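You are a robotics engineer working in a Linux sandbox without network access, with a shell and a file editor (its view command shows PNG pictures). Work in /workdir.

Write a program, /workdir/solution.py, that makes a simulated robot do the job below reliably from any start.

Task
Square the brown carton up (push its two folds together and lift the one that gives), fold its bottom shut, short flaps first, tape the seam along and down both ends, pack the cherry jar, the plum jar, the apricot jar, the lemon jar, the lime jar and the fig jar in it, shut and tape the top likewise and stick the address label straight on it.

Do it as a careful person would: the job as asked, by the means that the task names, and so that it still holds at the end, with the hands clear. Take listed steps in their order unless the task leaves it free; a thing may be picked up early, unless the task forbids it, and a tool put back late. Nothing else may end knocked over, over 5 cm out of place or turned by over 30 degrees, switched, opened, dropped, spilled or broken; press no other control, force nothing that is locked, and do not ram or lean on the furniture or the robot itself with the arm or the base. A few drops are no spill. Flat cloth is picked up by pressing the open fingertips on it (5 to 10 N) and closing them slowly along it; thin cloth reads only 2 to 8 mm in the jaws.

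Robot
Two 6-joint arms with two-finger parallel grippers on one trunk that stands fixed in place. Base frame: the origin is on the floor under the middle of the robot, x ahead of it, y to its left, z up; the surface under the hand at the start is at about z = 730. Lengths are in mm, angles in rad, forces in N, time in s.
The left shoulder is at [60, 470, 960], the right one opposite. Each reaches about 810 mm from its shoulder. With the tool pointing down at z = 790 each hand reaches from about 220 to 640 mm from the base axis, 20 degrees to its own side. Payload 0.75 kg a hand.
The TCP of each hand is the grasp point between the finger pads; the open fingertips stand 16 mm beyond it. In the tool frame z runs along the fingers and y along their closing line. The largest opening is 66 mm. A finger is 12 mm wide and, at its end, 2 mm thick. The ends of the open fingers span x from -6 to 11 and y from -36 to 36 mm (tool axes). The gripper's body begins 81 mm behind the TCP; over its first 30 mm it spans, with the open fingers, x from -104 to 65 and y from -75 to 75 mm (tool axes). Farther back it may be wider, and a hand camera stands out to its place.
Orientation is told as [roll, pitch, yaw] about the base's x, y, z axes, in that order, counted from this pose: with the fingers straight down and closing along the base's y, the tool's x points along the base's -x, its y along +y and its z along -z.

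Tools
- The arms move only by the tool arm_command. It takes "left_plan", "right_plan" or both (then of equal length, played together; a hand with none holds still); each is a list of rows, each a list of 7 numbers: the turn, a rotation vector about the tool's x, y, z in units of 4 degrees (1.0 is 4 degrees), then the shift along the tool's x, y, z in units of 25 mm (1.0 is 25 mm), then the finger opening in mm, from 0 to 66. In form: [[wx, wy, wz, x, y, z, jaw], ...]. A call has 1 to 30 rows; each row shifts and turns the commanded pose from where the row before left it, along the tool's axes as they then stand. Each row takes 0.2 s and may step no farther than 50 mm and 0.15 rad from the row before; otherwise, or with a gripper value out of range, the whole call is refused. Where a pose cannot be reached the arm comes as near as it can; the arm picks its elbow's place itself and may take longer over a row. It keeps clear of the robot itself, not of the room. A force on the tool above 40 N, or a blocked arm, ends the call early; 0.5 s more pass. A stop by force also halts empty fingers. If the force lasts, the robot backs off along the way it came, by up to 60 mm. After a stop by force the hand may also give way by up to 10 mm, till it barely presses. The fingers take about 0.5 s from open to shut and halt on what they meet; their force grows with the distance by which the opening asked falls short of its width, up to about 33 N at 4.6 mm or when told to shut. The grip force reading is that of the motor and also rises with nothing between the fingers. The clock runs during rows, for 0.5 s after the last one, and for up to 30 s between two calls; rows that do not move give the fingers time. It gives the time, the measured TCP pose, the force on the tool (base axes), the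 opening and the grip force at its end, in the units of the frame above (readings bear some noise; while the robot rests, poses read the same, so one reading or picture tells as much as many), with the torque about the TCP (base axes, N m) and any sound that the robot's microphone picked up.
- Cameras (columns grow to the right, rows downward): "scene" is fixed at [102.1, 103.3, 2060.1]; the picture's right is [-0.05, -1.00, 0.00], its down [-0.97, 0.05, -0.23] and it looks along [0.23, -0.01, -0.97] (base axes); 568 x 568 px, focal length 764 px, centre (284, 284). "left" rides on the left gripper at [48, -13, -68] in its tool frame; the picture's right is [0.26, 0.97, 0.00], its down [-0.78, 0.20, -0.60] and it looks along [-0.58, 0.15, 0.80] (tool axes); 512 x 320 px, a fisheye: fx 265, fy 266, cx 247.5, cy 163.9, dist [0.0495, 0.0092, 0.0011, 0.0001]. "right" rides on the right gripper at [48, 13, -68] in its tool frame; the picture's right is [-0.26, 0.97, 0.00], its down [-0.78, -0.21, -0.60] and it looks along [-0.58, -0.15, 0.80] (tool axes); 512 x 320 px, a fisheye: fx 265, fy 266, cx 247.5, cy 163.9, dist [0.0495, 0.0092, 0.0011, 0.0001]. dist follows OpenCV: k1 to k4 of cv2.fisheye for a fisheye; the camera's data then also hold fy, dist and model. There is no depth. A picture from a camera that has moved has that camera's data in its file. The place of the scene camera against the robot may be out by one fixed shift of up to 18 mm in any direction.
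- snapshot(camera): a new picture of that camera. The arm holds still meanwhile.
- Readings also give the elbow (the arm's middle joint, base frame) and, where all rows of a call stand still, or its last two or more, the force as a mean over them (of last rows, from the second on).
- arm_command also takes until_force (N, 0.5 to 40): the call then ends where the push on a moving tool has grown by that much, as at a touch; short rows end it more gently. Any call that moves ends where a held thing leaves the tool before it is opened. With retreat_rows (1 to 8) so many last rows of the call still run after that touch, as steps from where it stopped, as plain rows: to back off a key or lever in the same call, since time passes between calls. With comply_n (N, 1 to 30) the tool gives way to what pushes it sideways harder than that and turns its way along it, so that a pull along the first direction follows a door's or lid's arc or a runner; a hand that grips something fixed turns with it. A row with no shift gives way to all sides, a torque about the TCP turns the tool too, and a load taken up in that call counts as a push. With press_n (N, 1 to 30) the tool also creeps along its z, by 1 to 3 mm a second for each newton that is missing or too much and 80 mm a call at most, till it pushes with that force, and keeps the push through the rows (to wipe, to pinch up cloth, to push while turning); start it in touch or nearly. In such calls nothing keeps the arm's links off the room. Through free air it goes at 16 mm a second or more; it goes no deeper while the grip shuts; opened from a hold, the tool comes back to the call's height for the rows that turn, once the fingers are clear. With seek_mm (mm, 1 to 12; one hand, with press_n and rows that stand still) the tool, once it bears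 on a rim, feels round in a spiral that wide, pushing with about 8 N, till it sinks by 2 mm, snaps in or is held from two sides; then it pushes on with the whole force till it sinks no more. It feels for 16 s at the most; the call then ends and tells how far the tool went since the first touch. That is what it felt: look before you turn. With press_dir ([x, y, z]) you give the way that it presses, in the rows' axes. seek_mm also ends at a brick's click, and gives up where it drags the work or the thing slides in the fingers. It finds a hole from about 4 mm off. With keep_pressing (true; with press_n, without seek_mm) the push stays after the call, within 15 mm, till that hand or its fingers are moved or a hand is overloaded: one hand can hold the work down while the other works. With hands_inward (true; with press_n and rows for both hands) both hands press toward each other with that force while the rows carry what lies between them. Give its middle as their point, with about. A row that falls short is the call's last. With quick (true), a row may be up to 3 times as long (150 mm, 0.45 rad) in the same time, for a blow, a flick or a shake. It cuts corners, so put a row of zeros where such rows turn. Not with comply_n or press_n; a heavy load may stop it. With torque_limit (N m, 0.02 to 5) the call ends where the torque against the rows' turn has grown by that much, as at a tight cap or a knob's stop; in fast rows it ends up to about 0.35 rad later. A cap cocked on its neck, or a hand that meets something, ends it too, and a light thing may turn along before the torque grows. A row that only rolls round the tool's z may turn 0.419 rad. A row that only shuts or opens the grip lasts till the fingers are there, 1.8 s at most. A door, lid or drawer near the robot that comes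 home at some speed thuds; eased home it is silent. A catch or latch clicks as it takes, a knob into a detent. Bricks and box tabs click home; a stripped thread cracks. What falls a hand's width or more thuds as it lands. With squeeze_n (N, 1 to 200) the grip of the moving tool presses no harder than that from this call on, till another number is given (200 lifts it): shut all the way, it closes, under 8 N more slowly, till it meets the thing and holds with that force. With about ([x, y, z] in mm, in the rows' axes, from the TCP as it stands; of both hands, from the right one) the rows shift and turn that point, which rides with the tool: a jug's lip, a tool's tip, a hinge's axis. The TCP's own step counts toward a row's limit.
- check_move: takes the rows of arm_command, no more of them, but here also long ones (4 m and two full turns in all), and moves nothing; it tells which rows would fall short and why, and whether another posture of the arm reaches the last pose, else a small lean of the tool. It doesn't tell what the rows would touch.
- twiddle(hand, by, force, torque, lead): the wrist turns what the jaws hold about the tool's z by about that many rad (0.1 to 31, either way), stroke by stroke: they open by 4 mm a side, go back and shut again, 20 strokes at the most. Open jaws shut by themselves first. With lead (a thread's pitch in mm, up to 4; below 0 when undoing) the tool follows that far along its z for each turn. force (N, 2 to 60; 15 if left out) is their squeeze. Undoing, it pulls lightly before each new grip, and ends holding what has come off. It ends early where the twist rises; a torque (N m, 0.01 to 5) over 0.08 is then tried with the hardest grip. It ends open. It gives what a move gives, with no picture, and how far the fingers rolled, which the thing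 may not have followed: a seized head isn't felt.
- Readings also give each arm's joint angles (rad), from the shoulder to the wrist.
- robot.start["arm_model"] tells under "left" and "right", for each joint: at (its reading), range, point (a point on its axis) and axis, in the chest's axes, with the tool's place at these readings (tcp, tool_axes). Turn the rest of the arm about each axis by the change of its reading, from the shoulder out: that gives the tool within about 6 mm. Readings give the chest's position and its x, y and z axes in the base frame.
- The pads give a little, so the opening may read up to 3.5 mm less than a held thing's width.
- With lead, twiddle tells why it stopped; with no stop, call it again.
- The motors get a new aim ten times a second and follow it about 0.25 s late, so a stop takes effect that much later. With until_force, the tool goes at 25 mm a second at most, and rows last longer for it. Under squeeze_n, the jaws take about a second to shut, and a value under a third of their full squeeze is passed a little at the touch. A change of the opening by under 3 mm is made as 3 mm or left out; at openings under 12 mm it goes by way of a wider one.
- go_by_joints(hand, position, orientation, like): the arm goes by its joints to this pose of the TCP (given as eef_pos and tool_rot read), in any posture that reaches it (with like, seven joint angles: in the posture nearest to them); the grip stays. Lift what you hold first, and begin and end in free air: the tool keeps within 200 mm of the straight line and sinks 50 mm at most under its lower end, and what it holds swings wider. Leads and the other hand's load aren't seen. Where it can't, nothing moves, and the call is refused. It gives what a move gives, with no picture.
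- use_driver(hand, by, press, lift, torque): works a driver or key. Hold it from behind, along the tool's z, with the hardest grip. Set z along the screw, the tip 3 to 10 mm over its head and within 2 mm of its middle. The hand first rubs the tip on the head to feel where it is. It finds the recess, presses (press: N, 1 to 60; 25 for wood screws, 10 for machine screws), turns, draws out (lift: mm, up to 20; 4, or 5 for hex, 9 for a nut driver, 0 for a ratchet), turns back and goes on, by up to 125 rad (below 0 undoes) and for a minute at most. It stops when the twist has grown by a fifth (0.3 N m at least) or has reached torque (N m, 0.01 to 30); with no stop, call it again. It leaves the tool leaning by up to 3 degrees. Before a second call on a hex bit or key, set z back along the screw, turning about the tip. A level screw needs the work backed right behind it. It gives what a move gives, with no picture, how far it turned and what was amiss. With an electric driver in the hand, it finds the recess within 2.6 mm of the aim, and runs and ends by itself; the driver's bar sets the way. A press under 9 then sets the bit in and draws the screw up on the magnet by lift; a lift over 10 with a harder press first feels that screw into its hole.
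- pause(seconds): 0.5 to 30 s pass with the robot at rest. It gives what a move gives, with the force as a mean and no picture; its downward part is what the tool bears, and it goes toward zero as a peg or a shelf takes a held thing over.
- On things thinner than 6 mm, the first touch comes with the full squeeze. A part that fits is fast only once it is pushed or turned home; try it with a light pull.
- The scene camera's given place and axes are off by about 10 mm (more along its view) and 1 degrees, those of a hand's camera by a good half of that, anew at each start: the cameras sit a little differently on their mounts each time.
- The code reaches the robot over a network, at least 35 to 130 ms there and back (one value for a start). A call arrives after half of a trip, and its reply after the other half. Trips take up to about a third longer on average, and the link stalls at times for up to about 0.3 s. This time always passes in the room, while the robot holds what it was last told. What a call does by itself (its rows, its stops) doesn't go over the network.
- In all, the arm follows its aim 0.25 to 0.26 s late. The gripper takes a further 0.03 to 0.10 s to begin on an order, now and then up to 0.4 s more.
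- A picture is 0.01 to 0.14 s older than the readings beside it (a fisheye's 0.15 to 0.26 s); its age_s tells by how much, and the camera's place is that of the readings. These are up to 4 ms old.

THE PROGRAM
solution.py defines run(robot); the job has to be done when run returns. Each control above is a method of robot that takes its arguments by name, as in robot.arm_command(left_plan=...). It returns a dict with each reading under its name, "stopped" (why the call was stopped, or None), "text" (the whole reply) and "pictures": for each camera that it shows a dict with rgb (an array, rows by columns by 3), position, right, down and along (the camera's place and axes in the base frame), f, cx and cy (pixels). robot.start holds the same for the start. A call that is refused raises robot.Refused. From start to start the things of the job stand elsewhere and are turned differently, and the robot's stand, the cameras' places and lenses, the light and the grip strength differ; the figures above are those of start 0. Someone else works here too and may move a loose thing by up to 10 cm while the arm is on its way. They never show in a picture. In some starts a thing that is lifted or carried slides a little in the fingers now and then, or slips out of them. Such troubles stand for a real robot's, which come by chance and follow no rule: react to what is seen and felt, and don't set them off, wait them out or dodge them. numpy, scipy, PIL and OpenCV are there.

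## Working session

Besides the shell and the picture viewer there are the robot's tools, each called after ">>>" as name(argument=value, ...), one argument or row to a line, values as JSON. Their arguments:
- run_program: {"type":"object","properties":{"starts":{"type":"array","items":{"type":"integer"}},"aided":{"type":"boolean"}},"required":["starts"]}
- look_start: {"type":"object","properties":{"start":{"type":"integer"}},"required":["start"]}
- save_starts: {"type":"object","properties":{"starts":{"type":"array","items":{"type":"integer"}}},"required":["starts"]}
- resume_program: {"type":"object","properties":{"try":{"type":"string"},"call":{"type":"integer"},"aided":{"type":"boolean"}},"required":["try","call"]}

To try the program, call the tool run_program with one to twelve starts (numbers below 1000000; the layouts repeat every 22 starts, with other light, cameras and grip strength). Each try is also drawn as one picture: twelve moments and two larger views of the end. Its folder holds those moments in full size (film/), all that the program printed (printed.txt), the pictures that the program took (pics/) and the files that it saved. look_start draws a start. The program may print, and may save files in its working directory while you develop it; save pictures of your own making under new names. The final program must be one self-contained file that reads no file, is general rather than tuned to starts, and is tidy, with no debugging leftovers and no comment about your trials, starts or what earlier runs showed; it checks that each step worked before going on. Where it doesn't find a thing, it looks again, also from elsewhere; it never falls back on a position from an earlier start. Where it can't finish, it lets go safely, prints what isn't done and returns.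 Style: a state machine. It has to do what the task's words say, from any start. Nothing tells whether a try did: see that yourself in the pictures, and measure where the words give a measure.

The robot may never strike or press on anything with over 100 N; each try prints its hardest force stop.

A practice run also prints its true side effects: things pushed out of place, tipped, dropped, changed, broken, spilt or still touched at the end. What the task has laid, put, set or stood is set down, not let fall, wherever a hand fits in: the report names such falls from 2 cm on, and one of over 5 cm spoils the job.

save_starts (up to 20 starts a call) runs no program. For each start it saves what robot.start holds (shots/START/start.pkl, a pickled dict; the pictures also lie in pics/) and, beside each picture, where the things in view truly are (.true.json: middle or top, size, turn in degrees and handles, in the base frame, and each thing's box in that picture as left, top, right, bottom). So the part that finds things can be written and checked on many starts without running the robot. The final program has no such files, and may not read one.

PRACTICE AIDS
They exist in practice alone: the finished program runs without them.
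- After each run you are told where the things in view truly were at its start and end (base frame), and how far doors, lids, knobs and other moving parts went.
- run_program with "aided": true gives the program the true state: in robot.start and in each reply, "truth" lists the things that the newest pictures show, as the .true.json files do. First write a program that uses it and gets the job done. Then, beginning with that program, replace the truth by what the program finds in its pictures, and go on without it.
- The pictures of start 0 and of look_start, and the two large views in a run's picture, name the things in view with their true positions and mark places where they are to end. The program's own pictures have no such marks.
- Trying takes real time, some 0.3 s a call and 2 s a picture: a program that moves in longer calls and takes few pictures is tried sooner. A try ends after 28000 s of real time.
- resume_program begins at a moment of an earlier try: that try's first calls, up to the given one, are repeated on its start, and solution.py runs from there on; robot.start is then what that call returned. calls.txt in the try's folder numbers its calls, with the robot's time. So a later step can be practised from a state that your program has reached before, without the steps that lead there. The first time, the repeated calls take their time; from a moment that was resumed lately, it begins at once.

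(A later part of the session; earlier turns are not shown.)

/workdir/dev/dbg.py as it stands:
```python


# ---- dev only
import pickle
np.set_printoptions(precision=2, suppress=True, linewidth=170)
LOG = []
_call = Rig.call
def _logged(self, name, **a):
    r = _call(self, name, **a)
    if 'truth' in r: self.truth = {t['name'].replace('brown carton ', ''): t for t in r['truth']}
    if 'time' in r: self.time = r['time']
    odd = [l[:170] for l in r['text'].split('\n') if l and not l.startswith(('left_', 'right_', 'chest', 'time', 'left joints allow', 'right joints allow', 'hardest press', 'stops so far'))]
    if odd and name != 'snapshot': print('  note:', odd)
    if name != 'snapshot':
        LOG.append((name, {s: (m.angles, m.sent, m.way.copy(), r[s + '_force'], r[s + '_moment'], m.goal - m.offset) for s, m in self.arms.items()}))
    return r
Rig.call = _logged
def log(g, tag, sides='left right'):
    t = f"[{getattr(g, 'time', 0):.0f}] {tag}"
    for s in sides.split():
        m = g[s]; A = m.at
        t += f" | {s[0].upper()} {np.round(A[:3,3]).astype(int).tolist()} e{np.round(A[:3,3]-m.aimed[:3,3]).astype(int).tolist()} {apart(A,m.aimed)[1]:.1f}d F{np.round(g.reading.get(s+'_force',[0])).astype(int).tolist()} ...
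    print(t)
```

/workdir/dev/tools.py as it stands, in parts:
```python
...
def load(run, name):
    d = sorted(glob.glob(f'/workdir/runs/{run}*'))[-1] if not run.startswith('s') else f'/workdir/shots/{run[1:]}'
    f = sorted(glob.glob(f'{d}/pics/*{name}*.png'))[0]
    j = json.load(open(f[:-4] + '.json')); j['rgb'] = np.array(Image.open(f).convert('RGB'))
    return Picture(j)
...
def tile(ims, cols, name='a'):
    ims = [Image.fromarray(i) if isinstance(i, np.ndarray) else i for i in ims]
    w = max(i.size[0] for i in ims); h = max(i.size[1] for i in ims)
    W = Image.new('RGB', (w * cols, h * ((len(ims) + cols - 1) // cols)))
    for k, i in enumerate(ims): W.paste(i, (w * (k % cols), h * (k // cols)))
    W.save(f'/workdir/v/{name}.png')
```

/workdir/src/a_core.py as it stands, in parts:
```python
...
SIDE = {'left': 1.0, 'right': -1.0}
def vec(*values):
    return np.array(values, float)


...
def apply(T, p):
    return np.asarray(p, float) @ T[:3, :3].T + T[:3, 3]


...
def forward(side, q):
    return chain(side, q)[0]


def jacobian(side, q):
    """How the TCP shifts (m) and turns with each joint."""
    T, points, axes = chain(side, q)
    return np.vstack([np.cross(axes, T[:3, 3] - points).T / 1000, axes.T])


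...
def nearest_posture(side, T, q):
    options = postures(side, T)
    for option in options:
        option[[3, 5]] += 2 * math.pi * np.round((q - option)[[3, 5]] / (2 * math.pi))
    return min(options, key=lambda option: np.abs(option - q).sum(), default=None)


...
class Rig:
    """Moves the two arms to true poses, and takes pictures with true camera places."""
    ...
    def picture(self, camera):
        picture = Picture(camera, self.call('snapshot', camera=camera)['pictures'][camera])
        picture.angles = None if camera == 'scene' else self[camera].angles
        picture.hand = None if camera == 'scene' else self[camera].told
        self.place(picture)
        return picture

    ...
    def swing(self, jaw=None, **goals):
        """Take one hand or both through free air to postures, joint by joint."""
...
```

```bash
cd /workdir; cat > dev/mk.sh <<'E'
#!/bin/bash
cd /workdir; cat "$@" > solution.py; python3 -m py_compile solution.py
E
cat > dev/f1.py <<'E'
PARK = vec(0.55, -0.35, 1.93, 0, 1.56, 0)
SURVEY = {'left': [(0.3, 0.7, 0.8, 0.1, 1.8, -1.3), (0.6, 0.9, 0.6, 1.0, 1.6, 0.7), (1.4, 0.8, 0.8, -0.6, 1.6, 0.2), (1.1, 0.3, 1.7, -0.2, 0.6, -0.9), (0.8, 0.1, 2.1, 1.5, 0.5, 0.0)],
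          'right': [(0.4, 0.5, 1.2, 0.2, 1.6, -1.2), (0.6, 0.0, 2.0, 1.1, 0.5, 0.0), (1.0, -0.1, 2.3, -1.0, 0.5, -0.7), (1.3, 0.5, 1.4, -0.6, 1.8, 0.1), (1.5, 0.8, 0.9, -1.1, 1.7, -1.4)]}
def run(robot):
    g = Rig(robot); g.swing(left=PARK, right=PARK, jaw=66); log(g, 'park'); P = [g.picture('scene')]; truth = g.truth
    for s in SIDE:
        for q in SURVEY[s]:
            g.swing(**{s: vec(*q)}); P.append(g.picture(s)); log(g, 'view', s)
        g.swing(**{s: PARK})
    pickle.dump(([p.__dict__ for p in P], truth, LOG), open('survey.pkl', 'wb'))
E
sh dev/mk.sh src/a_core.py dev/dbg.py dev/f1.py; python3 - <<'E'
import sys; sys.path.insert(0,'/workdir')
from solution import *
def low(s,a,b):
    Ts=[forward(s,q) for q in np.linspace(a,b,20)]
    return int(min(apply(T,[[0,0,16],[-104,0,-90],[0,75,-81],[0,-75,-81]])[:,2].min() for T in Ts)), int(max(T[0,3] for T in Ts))
for s in SIDE:
    L=[PARK]+[vec(*q) for q in SURVEY[s]]+[PARK]; print([low(s,a,b) for a,b in zip(L,L[1:])])
for k in range(22):
    st=pickle.load(open(f'/workdir/shots/{k}/start.pkl','rb')); print(k,[(st[s+'_eef_pos'],st[s+'_joint angles'][-1],low(s,np.delete(st[s+'_joint angles'],2),PARK)) for s in SIDE])
E
```

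```text
[(959, 538), (956, 538), (902, 438), (918, 317), (912, 318), (950, 318)]
[(946, 470), (946, 470), (918, 403), (931, 350), (945, 283), (946, 357)]
0 [([387.1, 156.9, 960.5], 0.761, (943, 387)), ([323.8, -144.1, 1048.4], 0.887, (1031, 324))]
1 [([314.0, 165.0, 1059.8], 0.876, (1043, 315)), ([335.6, -112.1, 1033.8], 0.911, (1017, 337))]
2 [([317.3, 157.6, 1046.6], 0.88, (1030, 318)), ([316.4, -158.8, 1042.4], 0.88, (1026, 317))]
3 [([379.4, 292.9, 1047.8], 0.504, (1031, 379)), ([279.2, -77.9, 1050.3], 1.059, (1034, 305))]
4 [([326.3, 138.1, 1024.8], 0.894, (1008, 327)), ([379.0, -177.0, 981.9], 0.742, (965, 379))]
5 [([385.4, 162.2, 976.5], 0.754, (960, 385)), ([278.6, -81.5, 1068.5], 1.058, (1043, 305))]
6 [([408.9, 261.3, 1039.1], 0.536, (1022, 409)), ([277.0, -85.7, 1053.0], 1.054, (1036, 303))]
7 [([383.9, 165.9, 972.4], 0.752, (956, 384)), ([269.4, -107.4, 1067.2], 1.045, (1043, 296))]
8 [([351.1, 227.9, 1049.6], 0.693, (1033, 350)), ([339.6, -99.4, 1017.2], 0.922, (1001, 341))]
9 [([307.3, 177.5, 1065.4], 0.869, (1043, 308)), ([329.9, -129.2, 1013.9], 0.901, (997, 331))]
10 [([370.5, 193.5, 1013.8], 0.726, (997, 371)), ([390.7, -148.2, 967.9], 0.771, (951, 391))]
11 [([270.7, 105.7, 1061.2], 1.045, (1043, 296)), ([315.8, -160.4, 1038.6], 0.878, (1021, 316))]
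12 [([422.8, 223.5, 978.8], 0.595, (962, 423)), ([341.2, -94.9, 1026.7], 0.925, (1010, 343))]
13 [([330.4, 127.1, 1037.7], 0.901, (1021, 331)), ([268.3, -109.7, 1062.9], 1.044, (1043, 295))]
14 [([368.9, 197.3, 1041.5], 0.721, (1024, 369)), ([347.9, -690.1, 1002.9], -0.653, (986, 377))]
15 [([379.2, 228.5, 996.8], 0.648, (980, 379)), ([342.6, -88.3, 985.2], 0.932, (968, 345))]
16 [([333.4, 119.0, 996.8], 0.908, (980, 334)), ([376.9, -180.3, 981.2], 0.737, (965, 377))]
17 [([386.3, 159.0, 979.6], 0.757, (963, 386)), ([332.1, -122.6, 1006.7], 0.906, (990, 333))]
18 [([368.3, 198.1, 991.1], 0.721, (974, 368)), ([332.8, -121.6, 1000.0], 0.904, (983, 333))]
19 [([419.8, 219.5, 974.3], 0.606, (958, 419)), ([266.5, -115.5, 1066.7], 1.04, (1043, 293))]
20 [([318.1, 155.8, 1027.1], 0.881, (1010, 319)), ([405.1, -101.6, 960.6], 0.817, (944, 404))]
21 [([332.9, 333.9, 1029.1], 0.461, (1013, 333)), ([347.2, -68.4, 1022.0], 0.948, (1005, 352))]
```

>>> run_program(
  starts=[0,2,5,14,21,9],
  aided=true,
)

```text
start 0: the program ran to its end; ended at 48 s after 24 calls; force stops 0; side effects: none; picture: runs/040_start0/film.png
truly, at the start (base frame, mm): cherry jar middle [352.0, -91.0, 753.0], turned 42.0 degrees; brown carton inside top [357.0, 255.0, 808.0], turned -90.0 degrees; plum jar middle [296.0, -181.0, 753.0], turned 144.0 degrees; apricot jar middle [512.0, -121.0, 753.0], turned -179.0 degrees; lemon jar middle [577.0, 97.0, 753.0], turned -28.0 degrees; lime jar middle [504.0, -38.0, 753.0], turned -81.0 degrees; fig jar middle [438.0, -191.0, 753.0], turned 176.0 degrees; address label middle [624.0, -114.0, 805.0], turned -76.0 degrees; brown carton back wall middle [406.0, 105.0, 741.0], turned to 178.0 degrees (shut 90.0, open 0.0);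 brown carton back bottom flap middle [312.0, 105.0, 741.0], turned to 0.0 degrees (shut 90.0, open 0.0); brown carton right wall middle [406.0, 75.0, 734.0], turned to 2.0 degrees (shut 90.0, open 0.0); brown carton right bottom flap middle [316.0, 75.0, 734.0], turned to -0.0 degrees (shut 90.0, open 0.0); brown carton back top flap middle [500.0, 105.0, 741.0], turned to 0.0 degrees (shut 90.0, open 0.0); brown carton left wall middle [407.0, 285.0, 738.0], turned to 2.0 degrees (shut 90.0, open 0.0); brown carton front bottom flap middle [313.0, 255.0, 732.0], turned to 0.0 degrees (shut 90.0, open 0.0); brown carton left bottom flap middle [317.0, 285.0, 738.0], turned to 0.0 degrees (shut 90.0, open 0.0)
truly, at the end (base frame, mm): cherry jar middle [352.0, -91.0, 753.0], turned 42.0 degrees; brown carton inside top [357.0, 255.0, 808.0], turned -90.0 degrees; plum jar middle [296.0, -181.0, 753.0], turned 144.0 degrees; apricot jar middle [512.0, -121.0, 753.0], turned -179.0 degrees; lemon jar middle [577.0, 97.0, 753.0], turned -28.0 degrees; lime jar middle [504.0, -38.0, 753.0], turned -81.0 degrees; fig jar middle [438.0, -191.0, 753.0], turned 176.0 degrees; address label middle [624.0, -114.0, 805.0], turned -76.0 degrees; growing cup middle [295.0, -335.0, 752.0], turned -90.0 degrees; chives name plate middle [280.0, -435.0, 754.0], turned -90.0 degrees; growing cup middle [385.0, -335.0, 752.0], turned -90.0 degrees; brown carton left bottom flap middle [317.0, 285.0, 738.0], turned to 0.0 degrees (shut 90.0, open 0.0); brown carton front bottom flap middle [313.0, 255.0, 732.0], turned to 0.0 degrees (shut 90.0, open 0.0); thyme name plate middle [280.0, -510.0, 754.0], turned -90.0 degrees; brown carton left wall middle [407.0, 285.0, 738.0], turned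 to 2.0 degrees (shut 90.0, open 0.0); growing cup middle [475.0, -335.0, 752.0], turned -90.0 degrees
truly, parts that move: brown carton back wall turns from 90 (shut) to 0 (open) degrees: 178 at the start, 178 to 178 on the way, 178 at the end; brown carton back bottom flap turns from 90 (shut) to 0 (open) degrees: 0 at the start, 0 to 0 on the way, 0 at the end; brown carton right wall turns from 90 (shut) to 0 (open) degrees: 2 at the start, 2 to 2 on the way, 2 at the end; brown carton right bottom flap turns from 90 (shut) to 0 (open) degrees: -0 at the start, -0 to -0 on the way, -0 at the end; brown carton back top flap turns from 90 (shut) to 0 (open) degrees: 0 at the start, 0 to 0 on the way, 0 at the end; brown carton left wall turns from 90 (shut) to 0 (open) degrees: 2 at the start, 2 to 2 on the way, 2 at the end; brown carton front bottom flap turns from 90 (shut) to 0 (open) degrees: 0 at the start, 0 to 0 on the way, 0 at the end; brown carton left bottom flap turns from 90 (shut) to 0 (open) degrees: 0 at the start, 0 to 0 on the way, 0 at the end
[2] park | L [275, 338, 1064] e[-1, 1, 4] 1.0d F[5, -2, 1] g66 | R [274, -338, 1062] e[-2, -1, 2] 1.0d F[3, 2, 2] g66
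[5] view | L [538, 301, 975] e[0, -1, 0] 0.6d F[0] g66
[8] view | L [439, 7, 1013] e[0, 0, 0] 0.4d F[0] g66
[13] view | L [262, -50, 946] e[-2, -1, -7] 1.2d F[0] g66
[15] view | L [318, 17, 933] e[1, 2, -1] 0.7d F[0] g66
[21] view | L [320, 66, 969] e[1, 0, 2] 0.4d F[0] g66
[26] view | R [471, -254, 962] e[0, -1, 0] 0.6d F[0] g66
[30] view | R [402, -133, 1025] e[-1, -1, 2] 0.4d F[0] g66
[36] view | R [334, -190, 946] e[-1, 0, 4] 0.9d F[0] g66
[39] view | R [268, -128, 960] e[-1, 0, 0] 0.4d F[0] g66
[43] view | R [272, 36, 1000] e[-1, 3, -2] 0.4d F[0] g66

start 2: the program ran to its end; ended at 46 s after 24 calls; force stops 0; side effects: none; picture: runs/040_start2/film.png
truly, at the start (base frame, mm): cherry jar middle [335.0, -103.0, 753.0], turned 49.0 degrees; brown carton inside top [330.0, 270.0, 808.0], turned -90.0 degrees; plum jar middle [287.0, -218.0, 753.0], turned 89.0 degrees; apricot jar middle [558.0, 114.0, 753.0], turned 116.0 degrees; lemon jar middle [389.0, -187.0, 753.0], turned 42.0 degrees; lime jar middle [520.0, -44.0, 753.0], turned -99.0 degrees; fig jar middle [485.0, -200.0, 753.0], turned 46.0 degrees; address label middle [610.0, -110.0, 805.0], turned -90.0 degrees; brown carton back bottom flap middle [286.0, 120.0, 741.0], turned to 0.0 degrees (shut 90.0, open 0.0); brown carton back wall middle [380.0, 120.0, 741.0], turned to 178.0 degrees (shut 90.0, open 0.0); brown carton right bottom flap middle [290.0, 90.0, 734.0], turned to -0.0 degrees (shut 90.0, open 0.0); brown carton right wall middle [380.0, 90.0, 734.0], turned to 2.0 degrees (shut 90.0, open 0.0); brown carton front bottom flap middle [286.0, 270.0, 732.0], turned to 0.0 degrees (shut 90.0, open 0.0); growing cup middle [295.0, -335.0, 752.0],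 turned -90.0 degrees; brown carton left bottom flap middle [290.0, 300.0, 738.0], turned to 0.0 degrees (shut 90.0, open 0.0); growing cup middle [385.0, -335.0, 752.0], turned -90.0 degrees
truly, at the end (base frame, mm): cherry jar middle [335.0, -103.0, 753.0], turned 49.0 degrees; brown carton inside top [330.0, 270.0, 808.0], turned -90.0 degrees; plum jar middle [287.0, -218.0, 753.0], turned 89.0 degrees; apricot jar middle [558.0, 114.0, 753.0], turned 116.0 degrees; lemon jar middle [389.0, -187.0, 753.0], turned 42.0 degrees; lime jar middle [520.0, -44.0, 753.0], turned -99.0 degrees; fig jar middle [485.0, -200.0, 753.0], turned 46.0 degrees; address label middle [610.0, -110.0, 805.0], turned -90.0 degrees; growing cup middle [295.0, -335.0, 752.0], turned -90.0 degrees; chives name plate middle [280.0, -435.0, 754.0], turned -90.0 degrees; growing cup middle [385.0, -335.0, 752.0], turned -90.0 degrees; brown carton left bottom flap middle [290.0, 300.0, 738.0], turned to 0.0 degrees (shut 90.0, open 0.0); brown carton front bottom flap middle [286.0, 270.0, 732.0], turned to 0.0 degrees (shut 90.0, open 0.0); brown carton left wall middle [380.0, 300.0, 738.0], turned to 2.0 degrees (shut 90.0, open 0.0); thyme name plate middle [280.0, -510.0, 754.0], turned -90.0 degrees; growing cup middle [475.0, -335.0, 752.0], turned -90.0 degrees
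truly, parts that move: brown carton back bottom flap turns from 90 (shut) to 0 (open) degrees: 0 at the start, 0 to 0 on the way, 0 at the end; brown carton back wall turns from 90 (shut) to 0 (open) degrees: 178 at the start, 178 to 178 on the way, 178 at the end; brown carton right bottom flap turns from 90 (shut) to 0 (open) degrees: -0 at the start, -0 to -0 on the way, -0 at the end; brown carton right wall turns from 90 (shut) to 0 (open) degrees: 2 at the start, 2 to 2 on the way, 2 at the end; brown carton front bottom flap turns from 90 (shut) to 0 (open) degrees: 0 at the start, 0 to 0 on the way, 0 at the end; brown carton left bottom flap turns from 90 (shut) to 0 (open) degrees: 0 at the start, 0 to 0 on the way, 0 at the end; brown carton left wall turns from 90 (shut) to 0 (open) degrees: 2 at the start, 2 to 2 on the way, 2 at the end; brown carton left top flap turns from 90 (shut) to 0 (open) degrees: 0 at the start, 0 to 0 on the way, 0 at the end
[2] park | L [278, 335, 1064] e[1, -2, 4] 1.0d F[4, -2, 3] g66 | R [277, -338, 1063] e[0, -1, 3] 1.2d F[4, 2, 3] g66
[4] view | L [539, 300, 974] e[1, -1, -2] 0.5d F[0] g66
[8] view | L [439, 6, 1010] e[0, -2, -2] 0.2d F[0] g66
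[12] view | L [263, -51, 946] e[-1, -2, -7] 0.7d F[0] g66
[14] view | L [317, 14, 934] e[0, 0, -1] 0.4d F[0] g66
[19] view | L [319, 66, 969] e[0, 0, 2] 0.3d F[0] g66
[25] view | R [470, -253, 961] e[-1, 0, -1] 0.4d F[0] g66
[29] view | R [403, -131, 1024] e[0, 1, 2] 0.4d F[0] g66
[34] view | R [335, -189, 946] e[0, 2, 4] 0.8d F[0] g66
[37] view | R [269, -127, 960] e[0, 1, 0] 0.5d F[0] g66
[41] view | R [272, 35, 998] e[-1, 2, -3] 0.4d F[0] g66

start 5: the program ran to its end; ended at 47 s after 24 calls; force stops 0; side effects: none; picture: runs/040_start5/film.png
truly, at the start (base frame, mm): cherry jar middle [510.0, -243.0, 753.0], turned 130.0 degrees; brown carton inside top [364.0, 241.0, 808.0], turned -80.0 degrees; plum jar middle [281.0, -6.0, 753.0], turned 16.0 degrees; apricot jar middle [359.0, -101.0, 753.0], turned -83.0 degrees; lemon jar middle [526.0, -153.0, 753.0], turned -93.0 degrees; lime jar middle [482.0, -50.0, 753.0], turned -115.0 degrees; fig jar middle [296.0, -190.0, 753.0], turned -169.0 degrees; address label middle [622.0, -117.0, 805.0], turned -110.0 degrees; brown carton back wall middle [439.0, 102.0, 741.0], turned to 178.0 degrees (shut 90.0, open 0.0); brown carton back bottom flap middle [347.0, 85.0, 741.0], turned to 0.0 degrees (shut 90.0, open 0.0); brown carton front bottom flap middle [320.0, 233.0, 732.0], turned to 0.0 degrees (shut 90.0, open 0.0); brown carton left wall middle [407.0, 279.0, 738.0], turned to 2.0 degrees (shut 90.0, open 0.0); brown carton left bottom flap middle [318.0, 263.0, 738.0], turned to 0.0 degrees (shut 90.0, open 0.0); brown carton back top flap middle [532.0, 119.0, 741.0], turned to 0.0 degrees (shut 90.0, open 0.0); brown carton front top flap middle [505.0, 267.0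, 732.0], turned to 0.0 degrees (shut 90.0, open 0.0); brown carton left top flap middle [495.0, 296.0, 738.0], turned to 0.0 degrees (shut 90.0, open 0.0)
truly, at the end (base frame, mm): cherry jar middle [510.0, -243.0, 753.0], turned 130.0 degrees; brown carton inside top [364.0, 241.0, 808.0], turned -80.0 degrees; plum jar middle [281.0, -6.0, 753.0], turned 16.0 degrees; apricot jar middle [359.0, -101.0, 753.0], turned -83.0 degrees; lemon jar middle [526.0, -153.0, 753.0], turned -93.0 degrees; lime jar middle [482.0, -50.0, 753.0], turned -115.0 degrees; fig jar middle [296.0, -190.0, 753.0], turned -169.0 degrees; address label middle [622.0, -117.0, 805.0], turned -110.0 degrees; growing cup middle [295.0, -335.0, 752.0], turned -90.0 degrees; chives name plate middle [280.0, -435.0, 754.0], turned -90.0 degrees; growing cup middle [385.0, -335.0, 752.0], turned -90.0 degrees; brown carton left bottom flap middle [318.0, 263.0, 738.0], turned to 0.0 degrees (shut 90.0, open 0.0); thyme name plate middle [280.0, -510.0, 754.0], turned -90.0 degrees; brown carton front bottom flap middle [320.0, 233.0, 732.0], turned to 0.0 degrees (shut 90.0, open 0.0); brown carton left wall middle [407.0, 279.0, 738.0], turned to 2.0 degrees (shut 90.0, open 0.0); growing cup middle [475.0, -335.0, 752.0], turned -90.0 degrees
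truly, parts that move: brown carton back wall turns from 90 (shut) to 0 (open) degrees: 178 at the start, 178 to 178 on the way, 178 at the end; brown carton back bottom flap turns from 90 (shut) to 0 (open) degrees: 0 at the start, 0 to 0 on the way, 0 at the end; brown carton front bottom flap turns from 90 (shut) to 0 (open) degrees: 0 at the start, 0 to 0 on the way, 0 at the end; brown carton left wall turns from 90 (shut) to 0 (open) degrees: 2 at the start, 2 to 2 on the way, 2 at the end; brown carton left bottom flap turns from 90 (shut) to 0 (open) degrees: 0 at the start, 0 to 0 on the way, 0 at the end; brown carton back top flap turns from 90 (shut) to 0 (open) degrees: 0 at the start, 0 to 0 on the way, 0 at the end; brown carton front top flap turns from 90 (shut) to 0 (open) degrees: 0 at the start, 0 to 0 on the way, 0 at the end; brown carton left top flap turns from 90 (shut) to 0 (open) degrees: 0 at the start, 0 to 0 on the way, 0 at the end
[2] park | L [276, 338, 1062] e[0, 1, 2] 0.9d F[4, -3, 3] g66 | R [277, -338, 1063] e[1, -1, 3] 1.0d F[4, 2, 3] g66
[5] view | L [539, 303, 974] e[1, 1, -2] 0.7d F[0] g66
[8] view | L [438, 8, 1012] e[0, 0, -1] 0.4d F[0] g66
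[12] view | L [262, -49, 946] e[-2, 0, -6] 0.6d F[0] g66
[15] view | L [317, 17, 934] e[0, 2, 0] 0.7d F[0] g66
[20] view | L [319, 67, 968] e[0, 1, 1] 0.4d F[0] g66
[26] view | R [470, -254, 960] e[-1, -1, -2] 0.9d F[0] g66
[30] view | R [403, -132, 1023] e[-1, 0, 1] 0.9d F[0] g66
[36] view | R [335, -189, 947] e[-1, 1, 4] 0.6d F[0] g66
[39] view | R [268, -127, 961] e[-1, 1, 1] 0.3d F[0] g66
[42] view | R [272, 34, 1000] e[-1, 1, -2] 0.1d F[0] g66

start 14: the program ran to its end; ended at 49 s after 24 calls; force stops 0; side effects: none; picture: runs/040_start14/film.png
truly, at the start (base frame, mm): cherry jar middle [359.0, -1.0, 753.0], turned 149.0 degrees; brown carton inside top [431.0, 351.0, 808.0], turned -128.0 degrees; plum jar middle [496.0, -199.0, 753.0], turned 54.0 degrees; apricot jar middle [432.0, -75.0, 753.0], turned -180.0 degrees; lemon jar middle [354.0, -158.0, 753.0], turned -41.0 degrees; lime jar middle [453.0, 20.0, 753.0], turned -69.0 degrees; fig jar middle [531.0, -53.0, 753.0], turned -21.0 degrees; address label middle [640.0, -84.0, 805.0], turned -81.0 degrees; dipstick middle [280.0, -625.0, 770.0], turned -90.0 degrees; chives seedling middle [495.0, -690.0, 772.0], turned -90.0 degrees; dipstick block middle [280.0, -625.0, 744.0], turned -90.0 degrees; brown carton back wall middle [379.0, 202.0, 741.0], turned to 178.0 degrees (shut 90.0, open 0.0); basil name plate middle [280.0, -535.0, 754.0], turned -90.0 degrees; brown carton back bottom flap middle [304.0, 260.0, 741.0], turned to 0.0 degrees (shut 90.0, open 0.0); brown carton back top flap middle [453.0, 145.0, 741.0], turned to 0.0 degrees (shut 90.0, open 0.0); planter trough middle [396.0, -490.0, 761.0], turned -90.0 degrees
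truly, at the end (base frame, mm): cherry jar middle [359.0, -1.0, 753.0], turned 149.0 degrees; brown carton inside top [431.0, 351.0, 808.0], turned -128.0 degrees; plum jar middle [496.0, -199.0, 753.0], turned 54.0 degrees; apricot jar middle [432.0, -75.0, 753.0], turned -180.0 degrees; lemon jar middle [354.0, -158.0, 753.0], turned -41.0 degrees; lime jar middle [453.0, 20.0, 753.0], turned -69.0 degrees; fig jar middle [531.0, -53.0, 753.0], turned -21.0 degrees; address label middle [640.0, -84.0, 805.0], turned -81.0 degrees; growing cup middle [295.0, -285.0, 752.0], turned -90.0 degrees; chives name plate middle [280.0, -385.0, 754.0], turned -90.0 degrees; growing cup middle [385.0, -285.0, 752.0], turned -90.0 degrees; thyme name plate middle [280.0, -460.0, 754.0], turned -90.0 degrees; brown carton back bottom flap middle [304.0, 260.0, 741.0], turned to 0.0 degrees (shut 90.0, open 0.0); label rack middle [280.0, -460.0, 738.0], turned -90.0 degrees; brown carton right bottom flap middle [289.0, 234.0, 734.0], turned to -0.0 degrees (shut 90.0, open 0.0); brown carton left bottom flap middle [418.0, 399.0, 738.0], turned to 0.0 degrees (shut 90.0, open 0.0)
truly, parts that move: brown carton back wall turns from 90 (shut) to 0 (open) degrees: 178 at the start, 178 to 178 on the way, 178 at the end; brown carton back bottom flap turns from 90 (shut) to 0 (open) degrees: 0 at the start, 0 to 0 on the way, 0 at the end; brown carton back top flap turns from 90 (shut) to 0 (open) degrees: 0 at the start, 0 to 0 on the way, 0 at the end; brown carton front bottom flap turns from 90 (shut) to 0 (open) degrees: 0 at the start, 0 to 0 on the way, 0 at the end; brown carton left bottom flap turns from 90 (shut) to 0 (open) degrees: 0 at the start, 0 to 0 on the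 way, 0 at the end; brown carton left top flap turns from 90 (shut) to 0 (open) degrees: 0 at the start, 0 to 0 on the way, 0 at the end; brown carton left wall turns from 90 (shut) to 0 (open) degrees: 2 at the start, 2 to 2 on the way, 2 at the end; brown carton front top flap turns from 90 (shut) to 0 (open) degrees: 0 at the start, 0 to 0 on the way, 0 at the end
[3] park | L [275, 339, 1062] e[-1, 1, 3] 0.8d F[4, -3, 3] g66 | R [275, -339, 1059] e[-1, -1, 0] 0.9d F[5, 2, 2] g66
[6] view | L [539, 302, 976] e[1, 0, 0] 0.6d F[0] g66
[9] view | L [439, 8, 1010] e[1, 0, -2] 0.4d F[0] g66
[14] view | L [264, -50, 945] e[0, -1, -8] 1.1d F[0] g66
[16] view | L [318, 16, 932] e[1, 1, -3] 1.0d F[0] g66
[22] view | L [320, 67, 967] e[1, 1, 0] 0.5d F[0] g66
[28] view | R [471, -256, 958] e[0, -3, -5] 1.3d F[0] g66
[32] view | R [402, -132, 1014] e[-1, -1, -8] 1.5d F[0] g66
[37] view | R [334, -192, 939] e[-1, -2, -4] 1.1d F[0] g66
[40] view | R [270, -129, 952] e[0, -1, -8] 1.6d F[0] g66
[44] view | R [272, 33, 988] e[-1, 0, -14] 1.6d F[0] g66

start 21: the program ran to its end; ended at 47 s after 24 calls; force stops 0; side effects: none; picture: runs/040_start21/film.png
truly, at the start (base frame, mm): cherry jar middle [667.0, 264.0, 753.0], turned 72.0 degrees; brown carton inside top [401.0, 392.0, 808.0], turned -74.0 degrees; plum jar middle [319.0, -48.0, 753.0], turned -109.0 degrees; apricot jar middle [450.0, 70.0, 753.0], turned -41.0 degrees; lemon jar middle [429.0, -90.0, 753.0], turned -21.0 degrees; lime jar middle [531.0, 67.0, 753.0], turned -178.0 degrees; fig jar middle [526.0, -95.0, 753.0], turned 76.0 degrees; address label middle [639.0, 68.0, 805.0], turned -109.0 degrees; growing cup middle [345.0, -185.0, 752.0], turned -90.0 degrees; brown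 carton left bottom flap middle [354.0, 410.0, 738.0], turned to 0.0 degrees (shut 90.0, open 0.0); brown carton front bottom flap middle [359.0, 380.0, 732.0], turned to 0.0 degrees (shut 90.0, open 0.0); growing cup middle [435.0, -185.0, 752.0], turned -90.0 degrees; brown carton back bottom flap middle [399.0, 236.0, 741.0], turned to 0.0 degrees (shut 90.0, open 0.0); brown carton left wall middle [441.0, 435.0, 738.0], turned to 2.0 degrees (shut 90.0, open 0.0); brown carton right bottom flap middle [411.0, 208.0, 734.0], turned to -0.0 degrees (shut 90.0, open 0.0); brown carton back wall middle [489.0, 261.0, 741.0], turned to 178.0 degrees (shut 90.0, open 0.0)
truly, at the end (base frame, mm): cherry jar middle [667.0, 264.0, 753.0], turned 72.0 degrees; brown carton inside top [401.0, 392.0, 808.0], turned -74.0 degrees; plum jar middle [319.0, -48.0, 753.0], turned -109.0 degrees; apricot jar middle [450.0, 70.0, 753.0], turned -41.0 degrees; lemon jar middle [429.0, -90.0, 753.0], turned -21.0 degrees; lime jar middle [531.0, 67.0, 753.0], turned -178.0 degrees; fig jar middle [526.0, -95.0, 753.0], turned 76.0 degrees; address label middle [639.0, 68.0, 805.0], turned -109.0 degrees; thyme name plate middle [330.0, -360.0, 754.0], turned -90.0 degrees; chives name plate middle [330.0, -285.0, 754.0], turned -90.0 degrees; basil name plate middle [330.0, -435.0, 754.0], turned -90.0 degrees; label rack middle [330.0, -360.0, 738.0], turned -90.0 degrees; brown carton left bottom flap middle [354.0, 410.0, 738.0], turned to 0.0 degrees (shut 90.0, open 0.0); brown carton front bottom flap middle [359.0, 380.0, 732.0], turned to 0.0 degrees (shut 90.0, open 0.0); dipstick middle [330.0, -525.0, 770.0], turned -90.0 degrees; growing cup middle [345.0, -185.0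, 752.0], turned -90.0 degrees
truly, parts that move: brown carton left bottom flap turns from 90 (shut) to 0 (open) degrees: 0 at the start, 0 to 0 on the way, 0 at the end; brown carton front bottom flap turns from 90 (shut) to 0 (open) degrees: 0 at the start, 0 to 0 on the way, 0 at the end; brown carton back bottom flap turns from 90 (shut) to 0 (open) degrees: 0 at the start, 0 to 0 on the way, 0 at the end; brown carton left wall turns from 90 (shut) to 0 (open) degrees: 2 at the start, 2 to 2 on the way, 2 at the end; brown carton right bottom flap turns from 90 (shut) to 0 (open) degrees: -0 at the start, -0 to -0 on the way, -0 at the end; brown carton back wall turns from 90 (shut) to 0 (open) degrees: 178 at the start, 178 to 178 on the way, 178 at the end; brown carton back top flap turns from 90 (shut) to 0 (open) degrees: 0 at the start, 0 to 0 on the way, 0 at the end; brown carton front top flap turns from 90 (shut) to 0 (open) degrees: 0 at the start, 0 to 0 on the way, 0 at the end
[2] park | L [275, 338, 1061] e[-2, 0, 1] 0.2d F[4, -3, 2] g66 | R [275, -337, 1062] e[-1, 0, 2] 1.1d F[4, 2, 3] g66
[5] view | L [537, 302, 973] e[-1, 1, -2] 0.4d F[0] g66
[8] view | L [440, 7, 1007] e[1, 0, -5] 0.7d F[0] g66
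[12] view | L [264, -48, 939] e[0, 1, -13] 1.5d F[0] g66
[15] view | L [320, 16, 928] e[3, 2, -6] 1.3d F[0] g66
[20] view | L [322, 69, 964] e[3, 3, -3] 0.8d F[0] g66
[26] view | R [471, -253, 961] e[0, 0, -1] 0.6d F[0] g66
[30] view | R [402, -132, 1024] e[-1, 0, 2] 0.4d F[0] g66
[36] view | R [334, -191, 946] e[-1, 0, 3] 0.7d F[0] g66
[39] view | R [268, -127, 962] e[-1, 1, 2] 0.7d F[0] g66
[42] view | R [271, 35, 1002] e[-2, 1, 0] 0.3d F[0] g66

start 9: the program ran to its end; ended at 46 s after 24 calls; force stops 0; side effects: none; picture: runs/040_start9/film.png
truly, at the start (base frame, mm): cherry jar middle [307.0, -33.0, 753.0], turned -11.0 degrees; brown carton inside top [269.0, 248.0, 808.0], turned -92.0 degrees; plum jar middle [582.0, 7.0, 753.0], turned 52.0 degrees; apricot jar middle [467.0, -52.0, 753.0], turned -68.0 degrees; lemon jar middle [431.0, -196.0, 753.0], turned 116.0 degrees; lime jar middle [571.0, 174.0, 753.0], turned -161.0 degrees; fig jar middle [326.0, -169.0, 753.0], turned -70.0 degrees; address label middle [549.0, -195.0, 805.0], turned -78.0 degrees; growing cup middle [295.0, -335.0, 752.0], turned -90.0 degrees; brown carton back wall middle [313.0, 96.0, 741.0], turned to 178.0 degrees (shut 90.0, open 0.0); growing cup middle [385.0, -335.0, 752.0], turned -90.0 degrees; brown carton left wall middle [319.0, 276.0, 738.0], turned to 2.0 degrees (shut 90.0, open 0.0); brown carton back bottom flap middle [220.0, 99.0, 741.0], turned to 0.0 degrees (shut 90.0, open 0.0); brown carton right wall middle [312.0, 66.0, 734.0], turned to 2.0 degrees (shut 90.0, open 0.0); brown carton back top flap middle [407.0, 93.0, 741.0], turned to 0.0 degrees (shut 90.0, open 0.0); brown carton front bottom flap middle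 [224.0, 249.0, 732.0], turned to 0.0 degrees (shut 90.0, open 0.0)
truly, at the end (base frame, mm): cherry jar middle [307.0, -33.0, 753.0], turned -11.0 degrees; brown carton inside top [269.0, 248.0, 808.0], turned -92.0 degrees; plum jar middle [582.0, 7.0, 753.0], turned 52.0 degrees; apricot jar middle [467.0, -52.0, 753.0], turned -68.0 degrees; lemon jar middle [431.0, -196.0, 753.0], turned 116.0 degrees; lime jar middle [571.0, 174.0, 753.0], turned -161.0 degrees; fig jar middle [326.0, -169.0, 753.0], turned -70.0 degrees; address label middle [549.0, -195.0, 805.0], turned -78.0 degrees; growing cup middle [295.0, -335.0, 752.0], turned -90.0 degrees; chives name plate middle [280.0, -435.0, 754.0], turned -90.0 degrees; growing cup middle [385.0, -335.0, 752.0], turned -90.0 degrees; brown carton left bottom flap middle [229.0, 279.0, 738.0], turned to 0.0 degrees (shut 90.0, open 0.0); brown carton left wall middle [319.0, 276.0, 738.0], turned to 2.0 degrees (shut 90.0, open 0.0); brown carton front bottom flap middle [224.0, 249.0, 732.0], turned to 0.0 degrees (shut 90.0, open 0.0); thyme name plate middle [280.0, -510.0, 754.0], turned -90.0 degrees; brown carton left top flap middle [409.0, 273.0, 738.0], turned to 0.0 degrees (shut 90.0, open 0.0)
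truly, parts that move: brown carton back wall turns from 90 (shut) to 0 (open) degrees: 178 at the start, 178 to 178 on the way, 178 at the end; brown carton left wall turns from 90 (shut) to 0 (open) degrees: 2 at the start, 2 to 2 on the way, 2 at the end; brown carton back bottom flap turns from 90 (shut) to 0 (open) degrees: 0 at the start, 0 to 0 on the way, 0 at the end; brown carton right wall turns from 90 (shut) to 0 (open) degrees: 2 at the start, 2 to 2 on the way, 2 at the end; brown carton back top flap turns from 90 (shut) to 0 (open) degrees: 0 at the start, 0 to 0 on the way, 0 at the end; brown carton front bottom flap turns from 90 (shut) to 0 (open) degrees: 0 at the start, 0 to 0 on the way, 0 at the end; brown carton left bottom flap turns from 90 (shut) to 0 (open) degrees: 0 at the start, 0 to 0 on the way, 0 at the end; brown carton left top flap turns from 90 (shut) to 0 (open) degrees: 0 at the start, 0 to 0 on the way, 0 at the end
[2] park | L [276, 336, 1062] e[-1, -1, 3] 0.8d F[4, -2, 3] g66 | R [276, -338, 1062] e[0, 0, 2] 0.8d F[3, 2, 1] g66
[4] view | L [538, 302, 973] e[0, 0, -2] 0.8d F[0] g66
[8] view | L [440, 7, 1009] e[1, -1, -3] 0.5d F[0] g66
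[12] view | L [263, -52, 945] e[-1, -2, -8] 0.8d F[0] g66
[14] view | L [318, 15, 933] e[1, 1, -1] 0.4d F[0] g66
[20] view | L [318, 66, 968] e[-1, 0, 1] 0.1d F[0] g66
[26] view | R [470, -252, 962] e[-1, 1, 0] 0.4d F[0] g66
[29] view | R [403, -132, 1023] e[0, -1, 1] 0.2d F[0] g66
[35] view | R [335, -189, 946] e[0, 1, 3] 0.6d F[0] g66
[38] view | R [269, -127, 961] e[0, 1, 1] 0.3d F[0] g66
[41] view | R [273, 35, 1001] e[0, 1, -1] 0.3d F[0] g66
```

```bash
cd /workdir; cat > dev/stiff.py <<'E'
import sys, pickle; sys.path.insert(0,'/workdir/src')
from a_core import *
np.set_printoptions(precision=2,suppress=True,linewidth=170)
for st in (0,2,5,9,14):
    P,truth,LOG=pickle.load(open(f'/workdir/runs/040_start{st}/survey.pkl','rb'))
    for s in SIDE:
        D=[];T=[];W=[];last=None
        for name,d in LOG:
            q,sent,way,F,M,goal=d[s]
            if last is not None and np.abs(q-last).max()<1e-2: continue
            last=q; qc=nearest_posture(s,sent,q); D.append(np.degrees(qc-q)); T.append(jacobian(s,q).T@np.r_[F,M]); W.append(way)
        D,T,W=map(np.array,(D,T,W))
        if st==0: print(np.c_[D,T,W])
        print(st,s,'k',np.array([np.polyfit(np.radians(D[:,j]),T[:,j],1)[0] for j in range(6)]),'play',np.array([np.polyfit(W[:,j],D[:,j],1)[0] for j in range(6)]),'off',np.array([np.polyfit(W[:,j],D[:,j],1)[1] for j in range(6)]))
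E
python3 dev/stiff.py; python3 -c "
import sys; sys.path.insert(0,'dev'); import pickle
from tools import tile
import cv2
P=pickle.load(open('runs/040_start5/survey.pkl','rb'))[0]
tile([p['rgb'] for p in P[1:]]+[cv2.resize(P[0]['rgb'],(320,320))],3)"
```

```text
[[-0.11 -0.49  0.59 -0.2   0.26 -0.13 -0.24  0.07 -1.53 -0.14 -1.21  0.02 -1.   -1.    1.   -0.5   1.   -1.  ]
 [-0.11  0.58 -0.56 -0.29  0.32 -0.3   0.1   1.57  2.94 -0.17  2.09  0.03 -1.    1.   -1.    1.    1.   -1.  ]
 [ 0.22  0.29  0.24  0.46 -0.49  0.07  2.02  0.01  1.33 -0.13  2.36 -0.01  1.    1.   -1.    1.   -1.    1.  ]
 [-0.07 -2.32  0.53  0.35 -0.37  0.05  1.18 -0.34 -2.17 -0.07 -2.3   0.02  1.   -1.    1.   -1.   -1.   -1.  ]
 [-0.22 -1.46  0.42  1.03 -0.49 -0.7  -0.02  0.18 -2.14 -0.1  -1.22  0.01 -1.   -1.    1.    1.   -1.   -1.  ]
 [-0.16 -1.29  0.76  1.03 -0.09 -0.33 -0.62  0.9  -1.37  0.21 -0.68 -0.05 -1.   -1.    1.    1.   -1.    1.  ]
 [ 0.41 -0.49 -0.73 -0.74  0.43  0.53 -0.13  0.71  0.66 -0.06 -0.27  0.02 -1.   -1.   -1.   -1.    1.    1.  ]
 [ 0.7  -0.09 -0.16 -0.46  0.15  0.64  0.11  0.28 -0.14  0.09 -0.33 -0.01 -1.   -1.   -1.   -1.    1.    1.  ]]
0 left k [  23.72   18.01 -143.45    2.91   28.23   -0.04] play [-0.    0.73  0.44  0.43  0.32  0.25] off [ 0.08 -0.3   0.14  0.12 -0.04 -0.02]
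[[ 0.01 -0.38  0.02 -0.4   0.03 -0.13  0.03 -0.11 -1.4   0.01 -0.65  0.02 -1.   -1.    1.    0.   -1.   -1.  ]
 [ 0.18  0.03 -0.61 -0.4   0.2   0.05  0.19  0.23 -0.46  0.13 -0.33  0.   -1.   -1.    1.    0.   -1.   -1.  ]
 [ 0.01  0.58 -0.68 -0.06  0.15 -0.3   0.31  0.92  2.34 -0.14  1.39  0.02 -1.    1.   -1.    1.    1.   -1.  ]
 [ 0.39 -1.18  0.42 -0.12 -0.72  0.81 -0.75  0.57 -1.08  0.09 -0.63 -0.04  1.   -1.    1.    1.   -1.    1.  ]
 [-0.01 -0.78  0.08  0.86 -0.09 -1.33  0.36  0.56 -1.26 -0.2  -0.64 -0.02  1.   -1.    1.   -1.   -1.   -1.  ]
 [ 0.11  0.92 -0.91  0.28  0.6   0.07 -0.67 -0.13  1.44  0.14  1.01 -0.02  1.    1.   -1.    1.    1.    1.  ]
 [ 0.05 -0.63  1.16  0.23 -0.95  0.33 -1.32  0.07  1.42  0.49  2.   -0.03  1.    1.   -1.   -1.   -1.   -1.  ]
 [ 0.01 -0.49  0.08 -0.12  0.2   0.64  0.12 -0.18 -1.6   0.07 -0.73 -0.03 -1.   -1.    1.    1.   -1.    1.  ]]
0 right k [-101.95   -2.25  -30.95   -4.91  -21.63   -0.91] play [ 0.04  0.43  0.07 -0.21  0.3   0.39] off [ 0.09 -0.13 -0.07  0.09  0.08  0.12]
2 left k [  38.68   38.89 -177.97   -5.92   62.25    1.22] play [0.07 0.62 0.35 0.46 0.21 0.3 ] off [ 0.   -0.67  0.53 -0.05 -0.18 -0.16]
2 right k [  56.88   -2.14 -153.9     6.98   15.47   -2.6 ] play [-0.05  0.63  0.41  0.03  0.26  0.33] off [ 0.19 -0.25 -0.   -0.    0.11  0.14]
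5 left k [ 115.83   25.18 -128.43   -6.16  -18.47   -1.16] play [0.06 0.7  0.37 0.31 0.43 0.3 ] off [ 0.02 -0.32 -0.12 -0.01  0.06  0.03]
5 right k [  53.25   21.26 -198.69   14.96   49.14   -1.9 ] play [-0.15  0.71  0.45 -0.11  0.21  0.27] off [ 0.31 -0.21 -0.05 -0.38  0.02  0.37]
9 left k [167.19  39.97 -58.96   0.35 -27.89  -0.  ] play [0.17 0.58 0.29 0.4  0.34 0.02] off [-0.03 -0.8   0.51 -0.16 -0.14 -0.26]
9 right k [-147.46    0.25 -145.22   12.41  -12.11   -3.94] play [ 0.1   0.7   0.29 -0.02  0.37  0.35] off [ 0.09 -0.24  0.06 -0.09 -0.06  0.16]
14 left k [ 44.57  18.8  -64.61  -1.   -42.96   1.26] play [0.07 0.65 0.34 0.53 0.33 0.24] off [ 0.07 -0.56  0.27  0.16 -0.07 -0.14]
14 right k [ -43.37    7.35 -166.27  -18.57   -2.     -3.02] play [0.31 0.65 0.53 0.22 0.24 0.3 ] off [-0.42 -0.91 -0.43  0.93  0.11 -0.53]
```

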